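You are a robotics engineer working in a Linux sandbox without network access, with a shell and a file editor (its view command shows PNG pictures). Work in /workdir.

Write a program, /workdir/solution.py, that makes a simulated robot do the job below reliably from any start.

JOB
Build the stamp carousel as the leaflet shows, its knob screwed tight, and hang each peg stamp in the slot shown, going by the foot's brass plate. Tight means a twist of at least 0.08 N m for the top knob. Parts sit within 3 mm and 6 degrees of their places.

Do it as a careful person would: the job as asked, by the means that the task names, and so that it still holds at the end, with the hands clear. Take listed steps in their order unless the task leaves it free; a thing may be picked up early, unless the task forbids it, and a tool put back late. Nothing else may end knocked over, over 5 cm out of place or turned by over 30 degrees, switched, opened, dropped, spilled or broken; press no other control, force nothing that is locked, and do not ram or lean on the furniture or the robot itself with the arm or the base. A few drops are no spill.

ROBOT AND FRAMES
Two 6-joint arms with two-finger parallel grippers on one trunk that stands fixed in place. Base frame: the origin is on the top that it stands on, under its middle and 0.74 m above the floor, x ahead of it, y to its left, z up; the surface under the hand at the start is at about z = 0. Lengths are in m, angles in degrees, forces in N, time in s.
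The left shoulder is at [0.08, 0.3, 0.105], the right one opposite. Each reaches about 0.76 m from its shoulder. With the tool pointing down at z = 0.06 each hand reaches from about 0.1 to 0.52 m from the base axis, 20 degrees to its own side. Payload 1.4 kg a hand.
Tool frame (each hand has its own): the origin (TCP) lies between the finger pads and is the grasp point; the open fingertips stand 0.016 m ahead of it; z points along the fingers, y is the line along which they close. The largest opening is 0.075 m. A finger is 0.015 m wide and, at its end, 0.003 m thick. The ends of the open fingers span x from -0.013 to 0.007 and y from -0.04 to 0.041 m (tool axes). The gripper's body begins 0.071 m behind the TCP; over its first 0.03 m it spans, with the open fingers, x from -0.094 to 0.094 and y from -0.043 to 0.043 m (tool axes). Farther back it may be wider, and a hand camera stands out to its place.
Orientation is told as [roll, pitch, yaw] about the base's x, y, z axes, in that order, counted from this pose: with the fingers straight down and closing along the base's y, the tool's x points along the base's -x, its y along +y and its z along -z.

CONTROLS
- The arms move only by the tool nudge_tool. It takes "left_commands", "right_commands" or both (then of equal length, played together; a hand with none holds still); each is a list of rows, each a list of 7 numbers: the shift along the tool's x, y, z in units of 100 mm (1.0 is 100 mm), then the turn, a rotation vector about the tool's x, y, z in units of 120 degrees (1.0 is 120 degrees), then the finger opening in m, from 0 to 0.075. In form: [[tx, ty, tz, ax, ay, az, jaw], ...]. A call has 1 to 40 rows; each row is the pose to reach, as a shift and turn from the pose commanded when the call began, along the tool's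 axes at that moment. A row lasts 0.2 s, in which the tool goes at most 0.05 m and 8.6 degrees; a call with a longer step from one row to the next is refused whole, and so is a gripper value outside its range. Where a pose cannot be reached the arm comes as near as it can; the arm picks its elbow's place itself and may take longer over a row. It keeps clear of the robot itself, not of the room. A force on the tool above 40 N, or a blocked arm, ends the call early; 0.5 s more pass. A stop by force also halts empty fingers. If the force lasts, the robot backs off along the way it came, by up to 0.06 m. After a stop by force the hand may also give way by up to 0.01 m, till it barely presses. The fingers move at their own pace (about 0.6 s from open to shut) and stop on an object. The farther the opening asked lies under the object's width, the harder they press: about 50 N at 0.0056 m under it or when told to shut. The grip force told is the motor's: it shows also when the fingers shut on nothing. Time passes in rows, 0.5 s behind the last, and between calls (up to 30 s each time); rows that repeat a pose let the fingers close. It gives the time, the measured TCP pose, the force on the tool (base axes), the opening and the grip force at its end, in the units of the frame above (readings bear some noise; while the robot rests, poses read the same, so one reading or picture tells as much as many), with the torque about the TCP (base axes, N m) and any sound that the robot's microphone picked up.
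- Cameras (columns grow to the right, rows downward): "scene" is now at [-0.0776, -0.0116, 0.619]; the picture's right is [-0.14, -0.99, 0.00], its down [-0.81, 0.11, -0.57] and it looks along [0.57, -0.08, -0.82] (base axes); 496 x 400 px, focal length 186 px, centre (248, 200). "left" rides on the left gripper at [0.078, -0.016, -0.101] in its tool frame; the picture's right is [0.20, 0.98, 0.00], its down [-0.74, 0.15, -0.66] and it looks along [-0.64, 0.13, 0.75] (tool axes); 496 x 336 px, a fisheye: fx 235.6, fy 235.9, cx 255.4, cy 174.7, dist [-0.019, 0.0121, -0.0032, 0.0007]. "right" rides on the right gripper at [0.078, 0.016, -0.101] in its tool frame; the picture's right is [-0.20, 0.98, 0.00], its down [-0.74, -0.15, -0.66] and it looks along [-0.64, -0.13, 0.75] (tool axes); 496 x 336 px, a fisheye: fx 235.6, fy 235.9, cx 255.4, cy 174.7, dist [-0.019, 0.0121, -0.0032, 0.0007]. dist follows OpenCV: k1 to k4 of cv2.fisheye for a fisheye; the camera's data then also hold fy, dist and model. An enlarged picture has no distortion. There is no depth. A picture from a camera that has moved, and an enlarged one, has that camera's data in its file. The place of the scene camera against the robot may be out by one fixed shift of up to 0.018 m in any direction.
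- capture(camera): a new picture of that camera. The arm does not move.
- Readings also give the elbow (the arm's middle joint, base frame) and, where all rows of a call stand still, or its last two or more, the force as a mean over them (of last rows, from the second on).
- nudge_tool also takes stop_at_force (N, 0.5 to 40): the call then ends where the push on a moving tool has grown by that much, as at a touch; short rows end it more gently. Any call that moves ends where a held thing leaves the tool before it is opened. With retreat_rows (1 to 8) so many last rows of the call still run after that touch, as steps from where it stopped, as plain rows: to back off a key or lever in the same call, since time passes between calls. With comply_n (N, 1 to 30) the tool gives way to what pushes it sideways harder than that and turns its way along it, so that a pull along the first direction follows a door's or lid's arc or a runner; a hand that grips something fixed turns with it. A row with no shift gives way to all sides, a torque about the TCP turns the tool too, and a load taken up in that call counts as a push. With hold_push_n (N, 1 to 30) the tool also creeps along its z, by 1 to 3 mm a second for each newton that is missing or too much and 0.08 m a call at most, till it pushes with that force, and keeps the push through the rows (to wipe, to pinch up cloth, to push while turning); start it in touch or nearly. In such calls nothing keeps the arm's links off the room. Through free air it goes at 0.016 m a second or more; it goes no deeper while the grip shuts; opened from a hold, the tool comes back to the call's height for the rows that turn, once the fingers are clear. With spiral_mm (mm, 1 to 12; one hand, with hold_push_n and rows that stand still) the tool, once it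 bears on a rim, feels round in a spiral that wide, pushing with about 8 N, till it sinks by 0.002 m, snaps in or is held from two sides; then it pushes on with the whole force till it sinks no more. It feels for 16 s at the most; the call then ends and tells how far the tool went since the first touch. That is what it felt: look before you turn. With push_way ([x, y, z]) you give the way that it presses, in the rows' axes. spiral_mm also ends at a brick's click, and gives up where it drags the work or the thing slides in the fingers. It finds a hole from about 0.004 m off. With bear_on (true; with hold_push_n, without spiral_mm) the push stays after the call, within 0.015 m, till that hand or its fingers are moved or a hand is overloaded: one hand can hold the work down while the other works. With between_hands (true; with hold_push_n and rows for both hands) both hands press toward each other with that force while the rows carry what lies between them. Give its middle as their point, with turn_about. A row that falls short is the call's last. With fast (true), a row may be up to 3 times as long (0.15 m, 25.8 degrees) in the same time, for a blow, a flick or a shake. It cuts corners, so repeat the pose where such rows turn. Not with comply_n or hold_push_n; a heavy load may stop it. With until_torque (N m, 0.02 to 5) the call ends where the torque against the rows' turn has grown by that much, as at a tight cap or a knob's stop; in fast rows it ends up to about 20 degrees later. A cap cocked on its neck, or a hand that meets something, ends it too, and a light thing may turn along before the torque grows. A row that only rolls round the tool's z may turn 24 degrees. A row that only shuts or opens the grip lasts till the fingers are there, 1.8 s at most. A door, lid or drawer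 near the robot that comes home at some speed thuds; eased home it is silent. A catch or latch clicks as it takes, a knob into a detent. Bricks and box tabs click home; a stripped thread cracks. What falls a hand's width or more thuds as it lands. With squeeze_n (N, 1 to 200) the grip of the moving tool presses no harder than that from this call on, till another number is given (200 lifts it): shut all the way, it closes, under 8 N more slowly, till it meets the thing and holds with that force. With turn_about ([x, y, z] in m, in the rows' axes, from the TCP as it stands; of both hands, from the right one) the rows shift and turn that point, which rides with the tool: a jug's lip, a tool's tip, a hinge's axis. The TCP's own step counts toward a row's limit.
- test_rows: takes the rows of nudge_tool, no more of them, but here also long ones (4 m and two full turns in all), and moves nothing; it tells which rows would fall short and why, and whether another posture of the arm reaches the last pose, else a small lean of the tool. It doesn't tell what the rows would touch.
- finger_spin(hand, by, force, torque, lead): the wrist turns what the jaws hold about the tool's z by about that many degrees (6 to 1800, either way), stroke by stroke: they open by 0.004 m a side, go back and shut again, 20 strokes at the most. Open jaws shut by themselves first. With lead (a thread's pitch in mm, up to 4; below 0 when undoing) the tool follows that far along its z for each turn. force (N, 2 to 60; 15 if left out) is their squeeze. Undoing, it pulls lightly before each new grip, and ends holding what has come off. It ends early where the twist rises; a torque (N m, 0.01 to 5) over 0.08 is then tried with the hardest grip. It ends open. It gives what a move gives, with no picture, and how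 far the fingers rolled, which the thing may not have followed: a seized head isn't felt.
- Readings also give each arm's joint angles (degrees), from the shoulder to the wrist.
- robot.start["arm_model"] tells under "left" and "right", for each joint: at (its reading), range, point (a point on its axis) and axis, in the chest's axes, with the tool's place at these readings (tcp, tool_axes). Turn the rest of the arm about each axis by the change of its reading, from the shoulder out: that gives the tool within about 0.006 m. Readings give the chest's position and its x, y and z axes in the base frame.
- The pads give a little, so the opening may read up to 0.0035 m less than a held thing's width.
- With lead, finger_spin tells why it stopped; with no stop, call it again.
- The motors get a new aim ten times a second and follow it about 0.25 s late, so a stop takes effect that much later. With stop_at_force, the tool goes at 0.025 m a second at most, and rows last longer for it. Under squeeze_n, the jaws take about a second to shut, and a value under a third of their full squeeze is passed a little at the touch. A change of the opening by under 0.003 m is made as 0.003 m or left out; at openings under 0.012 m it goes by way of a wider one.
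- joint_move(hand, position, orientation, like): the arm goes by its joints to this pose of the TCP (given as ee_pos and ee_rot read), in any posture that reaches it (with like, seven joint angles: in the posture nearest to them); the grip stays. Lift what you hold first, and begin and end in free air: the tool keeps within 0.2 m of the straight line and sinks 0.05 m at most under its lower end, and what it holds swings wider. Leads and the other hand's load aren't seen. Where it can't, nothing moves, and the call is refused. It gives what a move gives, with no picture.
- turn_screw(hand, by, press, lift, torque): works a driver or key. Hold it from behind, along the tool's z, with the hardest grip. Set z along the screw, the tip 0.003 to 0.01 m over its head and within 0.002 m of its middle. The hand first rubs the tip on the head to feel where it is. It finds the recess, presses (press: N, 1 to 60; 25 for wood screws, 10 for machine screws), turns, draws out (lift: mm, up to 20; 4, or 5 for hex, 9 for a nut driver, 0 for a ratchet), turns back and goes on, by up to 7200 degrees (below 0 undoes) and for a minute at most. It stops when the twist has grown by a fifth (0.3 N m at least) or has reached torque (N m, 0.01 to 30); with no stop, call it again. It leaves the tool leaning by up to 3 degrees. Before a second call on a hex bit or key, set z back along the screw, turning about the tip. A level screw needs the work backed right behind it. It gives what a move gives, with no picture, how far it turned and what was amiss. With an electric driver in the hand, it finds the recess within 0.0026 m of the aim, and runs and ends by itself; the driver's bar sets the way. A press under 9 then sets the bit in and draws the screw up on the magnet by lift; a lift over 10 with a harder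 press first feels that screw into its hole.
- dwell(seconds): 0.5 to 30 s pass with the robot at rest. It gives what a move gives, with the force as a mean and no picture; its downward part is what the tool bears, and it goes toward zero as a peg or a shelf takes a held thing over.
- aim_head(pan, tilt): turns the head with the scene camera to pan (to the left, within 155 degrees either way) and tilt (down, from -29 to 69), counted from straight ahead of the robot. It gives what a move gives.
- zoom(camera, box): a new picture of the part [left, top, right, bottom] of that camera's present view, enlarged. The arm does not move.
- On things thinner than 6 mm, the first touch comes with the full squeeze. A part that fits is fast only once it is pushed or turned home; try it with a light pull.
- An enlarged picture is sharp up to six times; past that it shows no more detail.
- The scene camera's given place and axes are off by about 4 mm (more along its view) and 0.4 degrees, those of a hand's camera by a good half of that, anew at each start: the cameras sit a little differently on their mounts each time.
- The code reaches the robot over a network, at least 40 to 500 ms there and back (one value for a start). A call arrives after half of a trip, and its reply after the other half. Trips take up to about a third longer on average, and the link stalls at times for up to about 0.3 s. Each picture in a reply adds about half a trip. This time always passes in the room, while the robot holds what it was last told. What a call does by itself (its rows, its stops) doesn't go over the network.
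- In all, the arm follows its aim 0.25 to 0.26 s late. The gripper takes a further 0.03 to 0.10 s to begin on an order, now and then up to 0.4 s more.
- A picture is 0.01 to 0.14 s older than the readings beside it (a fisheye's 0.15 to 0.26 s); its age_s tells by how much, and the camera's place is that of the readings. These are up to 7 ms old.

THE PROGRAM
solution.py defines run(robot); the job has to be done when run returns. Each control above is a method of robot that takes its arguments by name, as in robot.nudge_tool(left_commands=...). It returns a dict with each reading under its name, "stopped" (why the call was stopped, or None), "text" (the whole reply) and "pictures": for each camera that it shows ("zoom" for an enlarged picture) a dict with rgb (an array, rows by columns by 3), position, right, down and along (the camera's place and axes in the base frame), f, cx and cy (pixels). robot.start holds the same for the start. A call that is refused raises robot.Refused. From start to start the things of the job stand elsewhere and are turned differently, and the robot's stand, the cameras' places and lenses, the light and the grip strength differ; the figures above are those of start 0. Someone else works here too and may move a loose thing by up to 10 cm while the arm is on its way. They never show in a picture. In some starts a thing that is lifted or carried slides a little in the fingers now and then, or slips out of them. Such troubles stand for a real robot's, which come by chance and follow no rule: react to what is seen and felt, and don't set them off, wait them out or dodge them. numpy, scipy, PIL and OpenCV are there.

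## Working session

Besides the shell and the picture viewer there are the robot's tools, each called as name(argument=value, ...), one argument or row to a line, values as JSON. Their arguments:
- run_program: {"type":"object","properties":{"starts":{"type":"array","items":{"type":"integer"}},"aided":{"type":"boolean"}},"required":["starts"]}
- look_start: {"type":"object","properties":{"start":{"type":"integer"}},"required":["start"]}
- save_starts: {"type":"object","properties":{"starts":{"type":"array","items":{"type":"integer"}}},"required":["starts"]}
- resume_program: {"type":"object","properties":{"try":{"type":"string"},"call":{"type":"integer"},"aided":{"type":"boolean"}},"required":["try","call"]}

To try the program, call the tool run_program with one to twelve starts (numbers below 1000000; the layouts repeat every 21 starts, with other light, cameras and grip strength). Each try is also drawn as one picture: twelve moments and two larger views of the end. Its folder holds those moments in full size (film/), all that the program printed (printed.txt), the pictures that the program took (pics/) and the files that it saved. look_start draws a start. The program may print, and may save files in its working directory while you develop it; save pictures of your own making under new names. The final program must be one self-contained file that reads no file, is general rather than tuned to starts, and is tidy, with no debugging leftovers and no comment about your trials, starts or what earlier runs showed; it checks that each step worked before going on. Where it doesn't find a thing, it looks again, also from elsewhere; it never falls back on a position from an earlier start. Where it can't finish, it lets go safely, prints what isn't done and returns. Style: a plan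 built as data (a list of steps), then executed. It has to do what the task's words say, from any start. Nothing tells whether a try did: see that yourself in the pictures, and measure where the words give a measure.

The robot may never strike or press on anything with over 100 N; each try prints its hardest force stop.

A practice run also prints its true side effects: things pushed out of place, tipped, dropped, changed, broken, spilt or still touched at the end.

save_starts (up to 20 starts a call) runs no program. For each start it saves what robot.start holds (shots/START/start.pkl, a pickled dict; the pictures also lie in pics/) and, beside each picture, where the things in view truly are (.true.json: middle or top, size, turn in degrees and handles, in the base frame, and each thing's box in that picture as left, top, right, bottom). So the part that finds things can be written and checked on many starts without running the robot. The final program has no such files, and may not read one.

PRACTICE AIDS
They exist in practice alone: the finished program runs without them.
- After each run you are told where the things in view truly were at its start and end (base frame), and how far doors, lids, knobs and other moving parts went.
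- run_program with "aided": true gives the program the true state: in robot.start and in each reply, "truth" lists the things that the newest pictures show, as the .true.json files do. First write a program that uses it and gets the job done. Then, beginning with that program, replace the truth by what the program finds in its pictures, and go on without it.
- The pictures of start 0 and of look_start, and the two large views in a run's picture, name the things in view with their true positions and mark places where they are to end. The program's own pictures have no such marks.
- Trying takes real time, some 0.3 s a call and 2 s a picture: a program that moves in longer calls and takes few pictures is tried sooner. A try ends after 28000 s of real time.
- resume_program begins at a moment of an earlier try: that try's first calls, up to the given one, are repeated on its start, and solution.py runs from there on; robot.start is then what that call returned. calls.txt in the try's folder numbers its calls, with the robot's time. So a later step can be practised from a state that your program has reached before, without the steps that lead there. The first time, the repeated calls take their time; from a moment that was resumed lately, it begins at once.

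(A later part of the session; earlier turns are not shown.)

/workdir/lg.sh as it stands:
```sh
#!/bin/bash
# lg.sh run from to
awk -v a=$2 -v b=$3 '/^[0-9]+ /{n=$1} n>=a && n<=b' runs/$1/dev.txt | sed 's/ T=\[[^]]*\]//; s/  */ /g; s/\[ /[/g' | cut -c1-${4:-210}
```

```bash
cd /workdir && ./lg.sh 035_start24 434 540 190 | uniq | head -130
```

```text
440 see scene zoom n=363 low=
END survey calls 6 real 4 cpu 1
CHECKPOINT 441 survey
===== collar1 left tilt 38 spin 80 cost 7.0/2.4 at [500.6 297.7 0. ] out [0. 0. 0.]
442 move left 17 t=787.1 at=[496.2 293. 74.9] miss=[3.1 -2.2 0.9 0.1 -0.2 0.3] w=40.8 F=[1.6, -0.6, 0.4] 
443 see left full n=27 low= dtool=[0.8 -1. -0.6 -0.1 -0.1 -0. ]
444 move left 7 t=789.8 at=[497.6 290.5 35. ] miss=[1.3 -0.6 -0.9 0.2 -0.1 0.3] w=40.8 F=[-0.3, -0.3, 0.7] 
445 see left zoom n=107 low= dtool=[0.3 0.1 1.2 -0.2 -0. 0. ]
446 move left 5 t=792.0 at=[498.6 288.6 17.7] miss=[0.4 1.1 0.1 0. -0.3 0.3] w=40.8 F=[0.8, 0.5, 0.3] 
447 move left 4 t=793.6 at=[499.2 289.3 15.6] miss=[-0.1 0.3 -0.7 -0.3 0.1 -0.1] w=40.6 F=[2.7, -2.1, 1.8] 
448 move left 3 t=795.7 at=[498.8 289.2 15.5] miss=[0.3 0.4 -0.3 -0.2 -0.1 -0.1] w=24.3 F=[0.8, -0.6, 2.1] 
449 move left 6 t=797.8 at=[498.4 289.1 52.8] miss=[0.3 0.2 2.6 -0. -0.1 0. ] w=24.3 F=[-0.2, 0.0, -0.1] 
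450 move left 22 t=803.1 at=[335.6 33.5 176.2] miss=[-1.1 1.7 1. -0.3 -0.3 -0.2] w=24.3 F=[1.0, -1.5, 0.1] 
451 see left full n=160 low= dtool=[-0.4 -1. -0. 0.1 0. -0.1] held collar1 0.90/17 off=[0.2 -0.2 0.3 0.3 0.7 -0.3] onfoot=[-0.4 2.6 160.2] lean=[-1. 0.]
452 see left zoom n=341 low= dtool=[0.1 -0.1 -0.2 0. -0. -0. ] held collar1 0.98/59 off=[0. -0.1 0.3 0.2 -0.3 -0.2] onfoot=[-0.8 2.5 160.1] lean=[0. 0.2]
453 move left 3 t=805.8 at=[334.6 35.2 166.5] miss=[0.1 0. 0.4 -0.2 0.1 -0.1] w=24.3 F=[-0.4, -0.7, 0.7] 
454 see left zoom n=328 low= dtool=[0.4 0.1 0.3 0.1 -0. -0. ] held collar1 0.98/60 off=[0.2 0. 0.4 -0. -0.4 -0.1] onfoot=[-0.2 -0.5 150.8] lean=[0.3 0.5]
455 move left 4 t=808.0 at=[340.7 35.3 164.6] miss=[0. -0.9 -0.5 0.2 0. -0.1] w=24.3 F=[0.5, -1.3, -0.1] 
456 move left 3 t=809.3 at=[340.5 35.5 164.6] miss=[0.2 -1.2 -0.5 0.2 0. -0.1] w=24.3 F=[-0.2, 0.3, 0.5] 
457 move left 3 t=810.7 at=[341.4 33.9 164.2] miss=[-0.7 0.4 -0.2 0.2 0. -0. ] w=24.3 F=[-0.1, 1.2, -1.1] 
458 move left 3 t=812.2 at=[341.4 34. 164.3] miss=[-0.4 0.2 -0.2 0.1 0. -0.1] w=40.4 F=[0.2, 0.7, 0.2] 
PRINT the upper collar: let go on purpose
459 move left 8 t=814.7 at=[341.8 33.1 202.6] miss=[-0.4 1. 1.7 0.1 0.1 0.2] w=40.4 F=[0.3, 1.2, -0.4] 
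460 move left 15 t=818.5 at=[220.3 361.1 249.2] miss=[-0.4 -0.7 0.8 -0.1 0.4 -0.3] w=40.4 F=[0.5, 0.9, -0.3] 
466 see scene zoom n=328 low=
find scene zoom collar1:1.00@[508.1 81.7 0. ][0. 0. 1.]
467 move left 19 t=835.9 at=[469.3 93.2 81.7] miss=[1.2 2.2 -2.8 0.1 -0.1 0.3] w=75.0 F=[0.4, -0.7, 0.4] 
468 see left full n=109 low= dtool=[-0.9 -1. 1.6 -0. -0. -0.2]
find left zoom collar1:0.98@[508.6 82. 0. ][0. 0. 1.]
===== collar1 left tilt 38 spin 320 cost 6.0/1.4 at [508.6 82. 0. ] out [0. 0. 0.]
470 move left 8 t=841.0 at=[502.8 88.6 75.6] miss=[0.1 -0.6 -0.9 -0.1 -0.1 -0. ] w=43.3 F=[-0.6, 0.6, 0.0] 
471 see left full n=102 low= dtool=[0.1 0.8 0.4 -0. 0. -0.1]
472 move left 7 t=843.7 at=[500.2 87.7 35.2] miss=[2. -0.8 -1.5 -0.1 -0.1 -0.1] w=40.4 F=[0.6, 0.3, 0.8] 
473 see left zoom n=100 low= dtool=[0.5 0.9 0.3 0.1 0.1 0. ]
474 move left 5 t=845.9 at=[502.1 85.8 18.5] miss=[-0.6 -0. -0.9 0.2 -0.2 0.2] w=40.4 F=[-0.2, -0.8, 0.6] 
475 move left 3 t=847.4 at=[501.3 87.5 16.2] miss=[0.6 -0.8 1.6 0.2 -0. 0.2] w=40.4 F=[0.4, -0.7, 1.0] 
476 move left 3 t=848.8 at=[502.9 87.4 17.9] miss=[-0.8 -0.4 -0. -0.1 -0. 0.1] w=40.4 F=[-0.6, 0.3, 0.8] 
477 move left 3 t=850.2 at=[502.5 87.4 15.4] miss=[-0.5 -0.5 -0.5 -0.2 -0.1 0.1] w=40.4 F=[-2.0, 1.3, 3.7] 
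478 move left 3 t=852.3 at=[503.2 85.4 15.4] miss=[-1. 1.6 -0.4 0.2 0.6 0.1] w=24.4 F=[-0.3, 0.8, 1.7] 
479 move left 6 t=854.4 at=[503.9 84.3 52.9] miss=[-0.7 0.9 2.3 -0.1 -0.2 0.1] w=24.4 F=[0.7, -0.5, -1.8] 
480 move left 16 t=858.5 at=[336.2 39.9 176.3] miss=[3.3 -0.6 0.9 -0.2 0. -0.1] w=24.4 F=[0.1, -0.9, 1.1] 
481 see left full n=159 low= dtool=[-1.1 -0.5 -0.2 0.2 -0.1 -0. ] held collar1 0.96/18 off=[0.2 0.2 -0. -0.2 0.7 0.2] onfoot=[4.4 0.1 160.6] lean=[-0.2 1.1]
482 see left zoom n=355 low= dtool=[0.1 -0.3 -0.2 0.1 -0. -0.1] held collar1 0.98/60 off=[-0.8 0.1 1.2 -0.4 -0.2 0.3] onfoot=[3.4 1.7 160.1] lean=[0.6 0.6]
483 move left 3 t=861.5 at=[338.4 41.7 166.8] miss=[0.6 -0.8 0.2 -0.2 0.1 -0.4] w=24.4 F=[-0.2, -0.4, 0.2] 
484 see left zoom n=355 low= dtool=[0.5 0.3 -0.2 0. -0. 0. ] held collar1 0.98/60 off=[-1.1 0. 1.6 -0.3 0. 0.2] onfoot=[-0.3 -1. 150.5] lean=[-0.1 0.2]
485 move left 4 t=863.6 at=[333.5 39.5 163.2] miss=[-1. -0.1 0.8 0.1 -0.2 0.1] w=24.4 F=[0.5, -0.7, -0.6] 
486 move left 3 t=865.0 at=[332.3 39. 163.1] miss=[0.1 0.5 0.9 -0.1 0. 0.2] w=24.4 F=[1.3, -0.4, -0.1] 
487 move left 3 t=866.6 at=[332.9 38.9 164.3] miss=[-0.4 0.4 -0.7 0.2 0.2 0.1] w=39.4 F=[-0.2, 0.4, -0.1] 
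PRINT the upper collar: let go on purpose
488 move left 8 t=869.1 at=[331.9 38.2 206. ] miss=[1.1 0.7 -1.6 0.2 0.2 0.2] w=39.4 F=[-0.8, 0.7, -1.5] 
489 move left 15 t=872.9 at=[223.3 359. 254. ] miss=[-3. 1.2 -3.8 -0. 0.6 -0.3] w=39.4 F=[-0.6, 0.2, 0.0] 
495 see scene zoom n=311 low=
find scene zoom collar1:0.54
496 move left 10 t=888.8 at=[240.2 218.2 186.7] miss=[-0.2 1.8 3.3 0.4 0. -0.3] w=74.5 F=[0.0, 0.5, -0.6] 
497 see left full n=80 low= dtool=[-0.2 -0.9 0.8 -0.3 -0.1 0. ]
find left collar1:0.23
498 move left 8 t=902.5 at=[391.1 180.9 187.6] miss=[-1. -0.1 1.7 -0.1 -0.1 -0.2] w=74.5 F=[-0.2, -0.3, -0.6] 
499 see left full n=107 low= dtool=[-0. -0. 1. -0.1 0.1 0.2]
find left collar1:0.18
500 move left 15 t=915.5 at=[359.4 91.6 208.8] miss=[0.7 -1.6 0.2 -0. -0.1 0.4] w=74.5 F=[0.4, -0.6, 1.0] 
501 see left full n=98 low= dtool=[0.2 -0.5 0.9 -0.1 -0. 0. ]
find left collar1:0.36
502 move left 8 t=928.4 at=[229.8 18. 191.4] miss=[0.1 2.4 -2.2 -0. 0.2 0.2] w=74.5 F=[0.3, -0.8, 0.7] 
503 see left full n=131 low= dtool=[-0.1 -0.5 0.1 0.1 0.1 -0. ]
find left collar1:0.27
504 move left 13 t=942.6 at=[210.5 121.8 179.9] miss=[-0.5 -1.3 -0.1 -0.2 -0.1 -0.2] w=74.5 F=[0.6, -0.1, 1.1] 
505 see left full n=105 low= dtool=[0.5 -0.1 -0.2 0.1 -0.2 0.2]
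find left collar1:0.09
506 move left 15 t=953.6 at=[217.7 360. 252.3] miss=[1.8 0.1 -2.1 -0.1 -0.1 -0.1] w=74.5 F=[0.1, 0.1, -0.9] 
507 move right 10 t=956.4 at=[239.7 -217.1 190.3] miss=[0.4 -2.9 -0.4 -0.4 -0.3 0.2] w=74.5 F=[0.8, -0.6, 0.0] 
508 see right full n=55 low= dtool=[0.7 0.8 1. 0.4 -0.3 0.1]
find right collar1:0.16
509 move right 8 t=966.8 at=[388.9 -181.1 187.3] miss=[0.6 0.4 1.9 -0.3 0.2 0.2] w=74.5 F=[-0.7, -0.4, -0.6] 
510 see right full n=80 low=foot:0.61/13 dtool=[0.5 0.9 1.2 0.4 -0. 0. ]
find right collar1:0.12
511 move right 15 t=979.8 at=[358.9 -92.3 209.1] miss=[0.6 1.5 -0.3 -0.3 -0.3 -0.3] w=74.5 F=[-0.7, -0.1, 0.3] 
512 see right full n=87 low= dtool=[-0.1 1.4 1. 0.3 -0.2 -0. ]
find right collar1:0.09
513 move right 8 t=992.5 at=[230.5 -22.4 189.3] miss=[-0.3 1.3 -0.1 0. -0. -0.1] w=74.5 F=[0.1, 1.3, 1.5] 
514 see right full n=134 low= dtool=[-0.9 0.8 -0.4 0. 0.1 0.2]
find right collar1:0.28
515 move right 13 t=1007.0 at=[211.5 -119.1 180.3] miss=[-0.6 -1.7 -0.1 0.2 -0.1 0.1] w=74.5 F=[0.9, 0.7, 0.5] 
516 see right full n=84 low=white:0.44/6 dtool=[-0.1 -0.2 0. -0.2 -0.1 0.1]
find right collar1:0.17
517 move right 15 t=1020.8 at=[219.8 -361.7 249.8] miss=[0.2 1.9 0.3 0.2 -0.1 0.1] w=74.5 F=[0.3, -0.7, -0.2] 
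518 move left 19 t=1025.4 at=[426.2 139.2 86.8] miss=[1.7 -0.1 1.2 -0.1 0. 0.1] w=74.5 F=[0.2, 0.5, 0.7] 
519 see left full n=162 low= dtool=[0.5 -0.9 1.7 0.2 -0. 0. ]
find left collar1:0.25
520 move left 6 t=1035.1 at=[401. 134.2 86.5] miss=[-0.4 0.6 0.3 0.2 0.1 -0.2] w=74.5 F=[0.7, -0.3, 0.6] 
521 see left full n=118 low= dtool=[0.5 -0.7 0.3 -0. -0.1 0. ]
find left collar1:0.12
522 move left 5 t=1044.5 at=[340.3 151. 87.7] miss=[-3.5 -2.6 -0.3 0.2 -0.3 0.4] w=74.5 F=[0.4, 0.5, -0.6] 
523 see left full n=119 low=foot:0.62/17,white:0.37/8 dtool=[0.1 0.1 0.7 0.1 -0.1 0.3]
find left collar1:0.12
524 move left 11 t=1054.7 at=[253.8 108.5 86.6] miss=[1.4 0.1 0.6 -0.2 -0.1 0. ] w=74.5 F=[1.1, -1.1, -0.3] 
525 see left full n=101 low= dtool=[1. 0.2 0.2 0. -0. 0.2]
find left collar1:0.19
526 move left 14 t=1066.5 at=[220.5 361.3 249.4] miss=[-1.5 -1.5 0.4 -0.1 0.2 -0.2] w=74.5 F=[-0.8, 0.2, -1.2] 
527 move right 18 t=1070.9 at=[238.3 7.7 88.1] miss=[-0.5 1.1 -0.1 0. 0. -0.1] w=74.5 F=[-0.9, -1.2, 0.2] 
528 see right full n=138 low=white:0.53/7 dtool=[0.6 -0.4 -0.5 -0.2 0.1 0.1]
find right collar1:0.26
529 move right 5 t=1081.7 at=[265.6 -47.7 87.8] miss=[0.1 -0.3 0.5 -0.1 -0. 0.1] w=74.5 F=[0.6, 0.7, 0.3] 
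530 see right full n=126 low= dtool=[1.1 -0.6 0.1 -0.1 -0. -0.2]
find right collar1:0.14
531 move right 5 t=1094.2 at=[324.6 -77.1 89.5] miss=[-2. -1. -1.6 -0.3 0.3 -0. ] w=74.5 F=[-1.2, -1.8, -0.5] 
532 see right full n=122 low=sleeve1:0.63/6 dtool=[0.9 -0.8 1.2 0. -0.2 -0.2]
find right collar1:0.13
533 move right 8 t=1105.1 at=[399.1 -62. 86.9] miss=[0.9 -2.2 0. 0. -0.1 0. ] w=74.5 F=[0.5, 0.7, 0.7] 
534 see right full n=117 low= dtool=[0.9 0.2 0.8 -0.1 -0.1 0. ]
find right collar1:0.10
535 move right 6 t=1114.8 at=[427.7 -69.9 87. ] miss=[-0.6 -0.1 0.3 0.3 0.3 -0.3] w=74.5 F=[-0.9, 0.4, 1.0] 
536 see right full n=164 low= dtool=[0.8 0.2 2. -0.1 -0. -0.1]
find right collar1:0.40
537 move right 18 t=1130.2 at=[218.1 -358.6 248.9] miss=[1. -1.6 -1.1 -0.1 0.2 -0. ] w=74.5 F=[1.1, 0.1, -0.2] 
PRINT the upper collar: a part is not found
```

View /workdir/runs/035_start24/film.png

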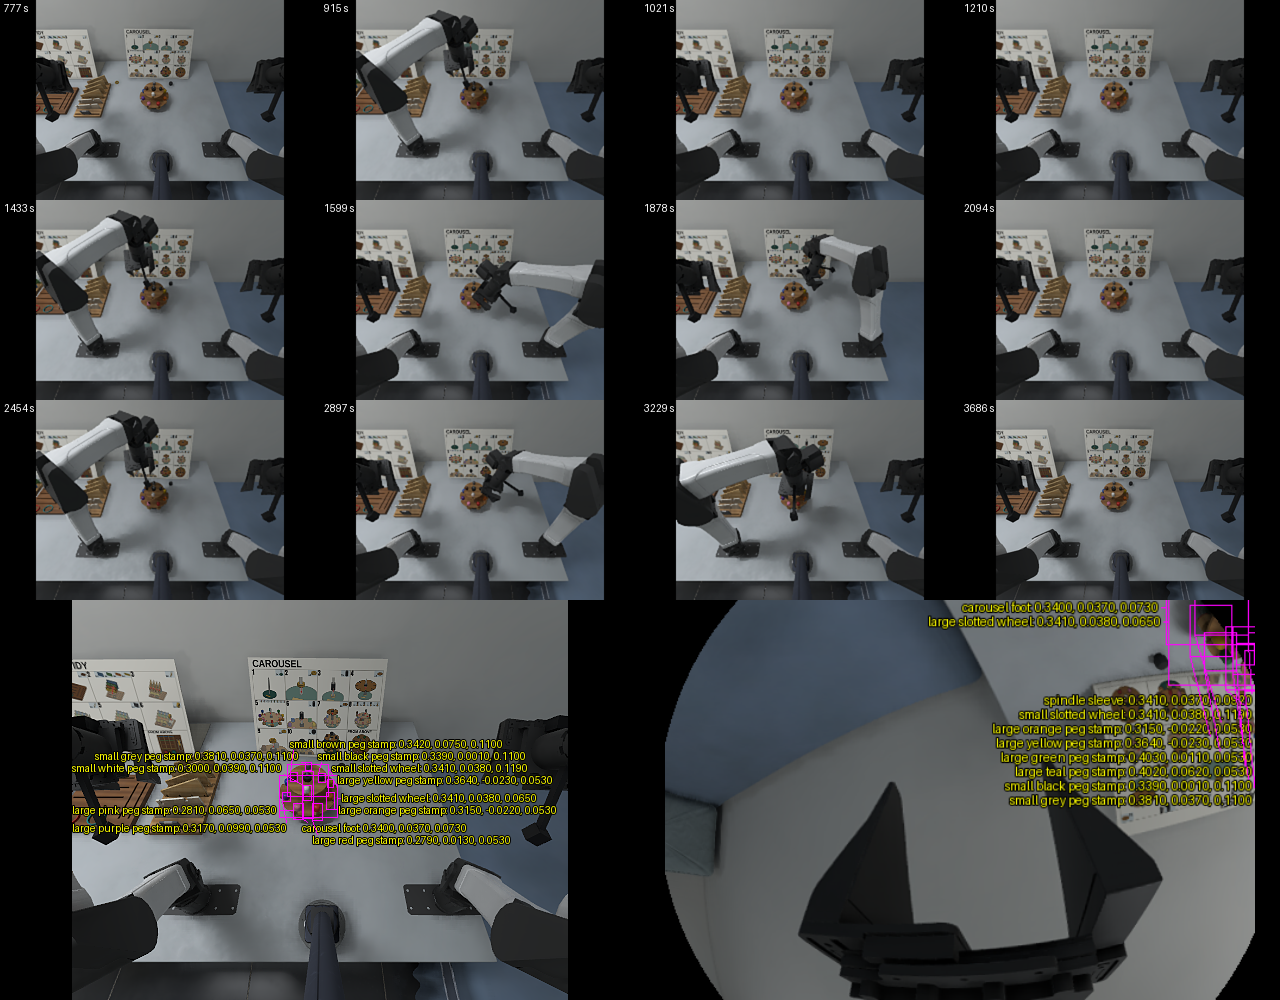

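```bash
cd /workdir && ls src && wc -l src/*.py && grep -n "\.pose(" src/*.py | head -80
```

```text
a_geom.py
b_shapes.py
c_view.py
d_match.py
e_belief.py
f_arm.py
g_world.py
h_find.py
i_space.py
j_grips.py
k_moves.py
l_look.py
m_work.py
n_plan.py
   123 src/a_geom.py
   128 src/b_shapes.py
   195 src/c_view.py
    73 src/d_match.py
   197 src/e_belief.py
   141 src/f_arm.py
   244 src/g_world.py
   151 src/h_find.py
   173 src/i_space.py
   304 src/j_grips.py
   142 src/k_moves.py
   147 src/l_look.py
   338 src/m_work.py
   276 src/n_plan.py
  2632 total
src/c_view.py:151:        centre, axis = self.pose(self.piece.centre), self.pose.axis
src/g_world.py:147:        part.last_place = self.pose(part).p
src/h_find.py:50:            (middle, radius, half), place = cylinders_of(support)[0], world.pose(support).p
src/h_find.py:54:        for outline in sorted(outlines(view, self.camera, bodies), key=lambda o: self.camera(o.pose(o.piece.centre))[2]):
src/h_find.py:138:            for pose in (world.pose(seat.parent) @ place for place in seat.landings(part)):
src/j_grips.py:88:    pose, skin = world.pose(part), skin_points(part)
src/j_grips.py:89:    away = unit((pose.p - world.pose(world.foot).p) * [1, 1, 0])
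src/j_grips.py:97:    space, pose, best = Space(world, [part]), world.pose(part), Pick(1e3, 0, None, 0, 0 * UP)
src/j_grips.py:143:        self.space, self.foot = Space(world, [part]), world.pose(world.foot)
src/j_grips.py:184:        self.wheel, self.skin, self.space = world.pose(self.parent), skin_points(part), Space(world, [part])
src/j_grips.py:255:        foot, chance = self.world.pose(self.world.foot).p, np.random.default_rng(0)
src/j_grips.py:278:    hub, skin = world.pose(wheel), np.vstack([placed(skin_points(other), world.pose(other)) for other in built])
src/j_grips.py:280:    options, toward = [], unit((world.pose(part)(part.middle * UP) - hub.p) * [1, 1, 0])
src/j_grips.py:294:    space, foot = Space(world, [part]), world.pose(world.foot).p
src/l_look.py:21:        self.steady = self.steady - set(missing) | {part for part in refound if norm(world.pose(part).p - part.last_place) < 4 * MM}
src/l_look.py:66:            yield from filter(None, (self.viewpoint(world.pose(world.foot).p + 0.075 * level(angle) + 0.013 * UP) for angle in SPINS[2::4]))
src/l_look.py:82:                world.lay(part, world.pose(part), 2.5, 1.5)
src/l_look.py:92:        world.fence = fence_around([world.pose(part).p[:2] for part in world.parts.values() if part.known])
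src/l_look.py:123:        world, middle = self.world, self.world.pose(part)(part.middle * UP)
src/l_look.py:131:        middle = world.pose(part)(part.middle * UP)
src/l_look.py:141:        sighting = world.zoom(arm.name, world.pose(wheel)(top * UP), 0.05)
src/l_look.py:145:        light = sample(sighting.image, sighting.view.project((camera.inverse() @ world.pose(wheel))(ring))).mean((0, 2))
src/m_work.py:21:            return grip.tool(world.pose(part), spin).shifted(up * (world.pose(part).axis if part.held else UP))
src/m_work.py:27:        seen = self.peer(arm, part, world.pose(part)(part.middle * UP), 0.075)
src/m_work.py:51:        held = grip.arm.pose.inverse() @ self.world.pose(part) @ Pose(grip.pivot * UP)
src/m_work.py:93:        return self.world.pose(parent) @ place @ Pose(R=rot_z(turn)) @ self.world.local(part).inverse()
src/m_work.py:117:        self.watch_hold(part, world.pose(part)(part.middle * UP), True)
src/m_work.py:133:            self.watch_hold(part, world.pose(part)(part.middle * UP), True)
src/m_work.py:168:        self.check_hold(part, self.world.pose(self.world.foot)((SPINDLE_TOP + 0.004) * UP))
src/m_work.py:181:            self.check_hold(part, world.pose(world.foot)((start + 0.004) * UP), sure=False)
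src/m_work.py:203:        seen = self.peer(arm, part, self.world.pose(part)(part.middle * UP))
src/m_work.py:210:        self.check_hold(part, self.world.pose(part)((seat.neck - 0.006) * UP), sure)
src/m_work.py:258:        sighting = world.zoom(arm.name, world.pose(part)(seat.neck * UP), 0.085)
src/m_work.py:288:        self.check_hold(part, self.world.pose(part).p, sure=False)
src/m_work.py:289:        place = (self.world.pose(self.world.foot).inverse() @ self.world.pose(part)).p
src/m_work.py:302:            grip, axis = self.grip_on(part), world.pose(world.foot).shifted(pressed * UP + aside)
src/m_work.py:322:            stopped = self.twist(grip, world.pose(part).shifted(-push * UP), turn, *((20 * DEG, 0.003) if snug else (STROKE,)))
src/m_work.py:328:            self.follow(grip.arm, [grip.arc(world.pose(part), grip.spin_on(world.pose(part)), turn)])
src/m_work.py:333:                if self.peer(grip.arm, part, world.pose(part).p) is False:
src/n_plan.py:51:        return norm(self.world.pose(part).p - self.world.pose(self.world.foot).p)
src/n_plan.py:68:        world, pose = self.world, self.world.pose(part)
src/n_plan.py:95:                any(map(self.move_to_spare, Space(self.world, [part]).neighbours([self.world.pose(part)], skin_points(part), 0.03)))
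src/n_plan.py:122:        world, seat, pose = self.world, job.seat(self.world, part), self.world.pose(part)
src/n_plan.py:158:            part.last_place = self.world.pose(part).p
src/n_plan.py:181:        place = self.world.pose(seat.parent).inverse() @ self.world.pose(part)
src/n_plan.py:241:        seen = world.measure(world.zoom('scene', world.pose(world.foot)(SPINDLE_TOP / 2 * UP), 0.22))
```

```bash
cd /workdir && cat src/g_*.py
```

```text
# ---------------------------------------------------------------- what the robot believes

SCENE_DOUBT = [10 * MM] * 3 + [0.4 * DEG] * 3


class Trouble(Exception):
    """Something is not as the step expects it."""


def caught(pose):
    """Whether a loose part at this pose is caught at the spindle's top."""
    return bool(pose.p[2] > DIM['foot']['z1'] * MM)


def table_doubt(part, pose, shift, turn):
    return [shift, shift, *(vec(1.5, 6, 6) * caught(pose)), turn if part.keyed or abs(pose.axis[2]) < 0.5 else 0]


class Part:
    """A part rests on its parent: the table (None), another part, or the arm that holds it."""

    def __init__(self, name):
        self.name, self.shape = name, shape_of(name)
        self.kind = 'lstamp' if name in LARGE else 'sstamp' if name in SMALL else name.rstrip('12')
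        self.parent, self.rest, self.pivot, self.last_place = None, None, 0.0, None
        self.middle = max(piece.points[:, 2].max() for piece in self.shape) / 2
        self.keyed, self.reversible = name in ('foot', 'lwheel', 'swheel'), self.kind in ('collar', 'sleeve')

    @property
    def known(self):
        return self.rest is not None and (not isinstance(self.parent, Part) or self.parent.known)

    @property
    def loose(self):
        return self.known and self.parent is None

    @property
    def perched(self):
        """It has come to rest on a disc or on the carousel, not on the table."""
        return self.loose and min(self.rest(piece.points)[:, 2].min() for piece in self.shape) > 2 * MM

    @property
    def held(self):
        return self.known and isinstance(self.parent, Arm)

    @property
    def mounted(self):
        return self.rest is not None and isinstance(self.parent, Part)

    @property
    def slack(self):
        """How far a touch may move the part on its parent."""
        if self.parent is None:
            return self.doubt(*table_doubt(self, self.rest, 2, 2))
        if self.held:
            return self.doubt(3, 0.3, 3, 1.5, 7, 1.5)
        if self.parent.name == 'foot' and not self.keyed:
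            return self.doubt(0.1, 0.1, 0.6, 0.1, 0.1, 0)
        return self.doubt(1, 1, 0.4, 1, 1, 2 * self.keyed)

    def doubt(self, *sigma):
        """The covariance of a shift (mm) and a turn (degrees) about the point at which the part is held or hangs."""
        mix = np.diag(np.repeat([MM, DEG], 3) * sigma)
        mix[:3, 3:] = skew(self.rest.axis * self.pivot) @ mix[3:, 3:]
        return mix @ mix.T


class Sighting:
    """A picture, made ready for fitting."""

    def __init__(self, camera, view, white):
        self.camera, self.view = camera, view
        self.image = cv2.GaussianBlur((view.rgb / white).astype(np.float32), (0, 0), 0.6)


def table_colour(view):
    """The table's colour in a picture: the lighter of the untinted pixels where the table should be."""
    grid = table_grid(((0.12, 0.52), (-0.3, 0.3)), 4 * MM).reshape(-1, 3)
    X = view.stated.inverse()(grid)
    uv = view.project(X)
    colours = sample(view.rgb.astype(np.float32), uv[view.shows(uv) & (X[:, 2] > 0)])
    tint = colours / colours.mean(1, keepdims=True).clip(1)
    colours = colours[np.linalg.norm(tint - np.median(tint, 0), axis=1) < 0.1]
    light = colours.mean(1)
    return np.median(colours[(light >= np.percentile(light, 45)) & (light <= np.percentile(light, 90))], 0)


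class World:
    """The robot's controls and cameras, and one joint estimate of cameras, arms and parts."""

    def __init__(self, robot):
        self.robot, self.belief = robot, Belief()
        self.belief.reset('scene', SCENE_DOUBT)
        self.arms = {name: Arm(name, self.belief, robot.start) for name in ('left', 'right')}
        self.parts = {name: Part(name) for name in PART_NAMES}
        for name in PART_NAMES:
            self.belief.reset(name, np.zeros(6))
        self.foot = self.parts['foot']
        self.white, self.full_view, self.clutter, self.fence = {}, {}, [], fence_around([(0.5, 0.3), (0.5, -0.3)])
        self.bound_for = {}

    def call(self, control, **arguments):
        try:
            reply = getattr(self.robot, control)(**arguments)
        except self.robot.Refused as refusal:
            raise Trouble(f'{control} was refused: {refusal}') from None
        if 'left_ee_pos' in reply:
            for arm in self.arms.values():
                arm.read(reply)
        return reply

    # -- poses

    def frames(self, x):
        """Pose and slopes of the table (None), both tools and every known part."""
        frames = {None: (Pose(), np.zeros((6, len(x))))}
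        frames.update({arm: arm.tool(x) for arm in self.arms.values()})
        for part in self.parts.values():
            if part.known:
                frames[part] = carried(frames[part.parent], part.rest, x, self.belief.at[part.name])
        return frames

    def pose(self, thing):
        if thing and not thing.known:
            raise Trouble(f'{thing.name} is not found')
        return self.frames(self.belief.x)[thing][0]

    def local(self, part):
        """A part's pose on its parent."""
        return part.rest.nudged(self.belief.x[self.belief.at[part.name]])

    def put(self, part, parent, rest, sigma, pivot=0.0):
        """Notes that a part rests on a parent, within this shift (mm) and turn (degrees) about its pivot."""
        part.parent, part.rest, part.pivot = parent, rest, pivot
        self.belief.reset(part.name, part.doubt(*sigma))

    def lay(self, part, pose, shift, turn):
        """Notes that a part rests on the table."""
        self.put(part, None, pose, table_doubt(part, pose, shift, turn), part.middle)

    def unsettle(self, part, *sigma):
        """Notes that a part may have moved on its parent by this shift (mm) and turn (degrees)."""
        self.belief.loosen(part.name, part.doubt(*sigma))

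    def lose(self, part):
        """Notes that a part is not where it was thought to be."""
        part.last_place = self.pose(part).p
        self.forget(part)

    def forget(self, part):
        part.parent, part.rest = None, None

    @contextmanager
    def supposing(self):
        """Within it parts may be put elsewhere; afterwards all is as before."""
        x, P = self.belief.x.copy(), self.belief.P.copy()
        places = {part: (part.parent, part.rest, part.pivot) for part in self.parts.values()}
        try:
            yield
        finally:
            self.belief.x, self.belief.P = x, P
            for part, place in places.items():
                part.parent, part.rest, part.pivot = place

    def unknown(self):
        return [part for part in self.parts.values() if part.rest is None]

    def camera(self, name, view, x):
        if name == 'scene':
            return carried((Pose(), np.zeros((6, len(x)))), view.stated, x, self.belief.at['scene'])
        arm = self.arms[name]
        return carried(arm.tool(x), Pose(arm.mount.p, arm.reading.R.T @ view.stated.R), x, self.belief.at[name + ' eye'])

    def bodies(self, camera, x):
        frames = self.frames(x)
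        bodies = {part.name: (part.shape, *frames[part]) for part in self.parts.values() if part.known}
        for arm in self.arms.values():
            bodies.update(arm.bodies(frames[arm], own_camera=arm.name == camera))
        return bodies

    # -- pictures

    def sighting(self, camera, view):
        if camera not in self.white:
            self.white[camera] = table_colour(view)
        return Sighting(camera, view, self.white[camera])

    def capture(self, camera):
        self.full_view[camera] = View(self.call('capture', camera=camera)['pictures'][camera])
        return self.sighting(camera, self.full_view[camera])

    def zoom(self, camera, point, width):
        """An enlarged picture that shows about this width around a point."""
        view = self.full_view[camera]
        if camera == 'scene':
            place = self.camera(camera, view, self.belief.x)[0]
        else:
            arm = self.arms[camera]
            place = arm.pose @ arm.mount.nudged(self.belief.x[self.belief.at[camera + ' eye']])
        X = place.inverse()(point)
        half = np.clip(width * view.f[0] / norm(X), 83, 300) / 2 * vec(1, view.height / view.width if camera == 'scene' else 1)
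        centre = np.clip(view.project(X), half, vec(view.width, view.height) - half)
        reply = self.call('zoom', camera=camera, box=[float(v) for v in np.r_[centre - half, centre + half]])
        return self.sighting(camera, View(reply['pictures']['zoom']))

    def panorama(self):
        """The whole work area in six enlarged pictures of the scene camera, joined."""
        view = self.full_view['scene']
        size = vec(view.width, view.height) * view.f[0] / 1080
        corner = view.project(view.stated.inverse()(vec(0.29, 0, 0))) - size * [1.5, 1]
        tiles = [[self.call('zoom', camera='scene', box=[float(v) for v in np.r_[corner + size * [i, j], corner + size * [i + 1, j + 1]]])
                  ['pictures']['zoom'] for i in range(3)] for j in range(2)]
        joined = np.vstack([np.hstack([tile['rgb'] for tile in row]) for row in tiles])
        return self.sighting('scene', View(dict(tiles[0][0], rgb=joined)))

    def fit(self, sighting, names, P=None, aligned=False):
        return fit_picture(self.belief.x, self.belief.P if P is None else P, sighting.view, sighting.image,
                           lambda x: self.camera(sighting.camera, sighting.view, x), lambda x: self.bodies(sighting.camera, x),
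                           names, aligned)

    def fit_alone(self, sighting, part):
        """How well a part suits a picture if nothing else may move, and its best pose on its parent. Learns nothing."""
        at, alone = self.belief.at[part.name], np.zeros_like(self.belief.P)
        alone[at, at] = self.belief.P[at, at]
        x, _, tallies = self.fit(sighting, [part.name], alone)
        return tallies.get(part.name, Tally()), part.rest.nudged(x[at])

    def measure(self, sighting, names=None, aligned=False):
        """Learns from a picture. Returns {name: True or False} for the bodies that it confirms or refutes."""
        names = names or [part.name for part in self.parts.values() if part.known]
        x, P, tallies = self.fit(sighting, names, aligned=aligned)
        poor = [name for name, tally in tallies.items() if tally.share < 0.6]
        if poor:
            good, nudged = [name for name in tallies if name not in poor], {}
            for name in poor:
                if name in self.parts and tallies[name].count > 10:
                    slack = {name: self.parts[name].slack}
                    tally = self.fit(sighting, good + [name], self.belief.loosened({**nudged, **slack}), aligned)[2].get(name, Tally())
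                    if tally.share > max(0.7, tallies[name].share + 0.15) and tally.found > 10:
                        good, nudged, tallies[name] = good + [name], {**nudged, **slack}, tally
            x, P, _ = self.fit(sighting, [name for name in tallies if tallies[name].share > 0.5], self.belief.loosened(nudged), aligned)
        self.belief.x, self.belief.P = x, P
        return {name: bool(tally.share > 0.5) for name, tally in tallies.items()
                if tally.share > 0.5 and tally.found > 5 or tally.share < 0.35 and tally.against > max(6, 0.45 * tally.count)}
```

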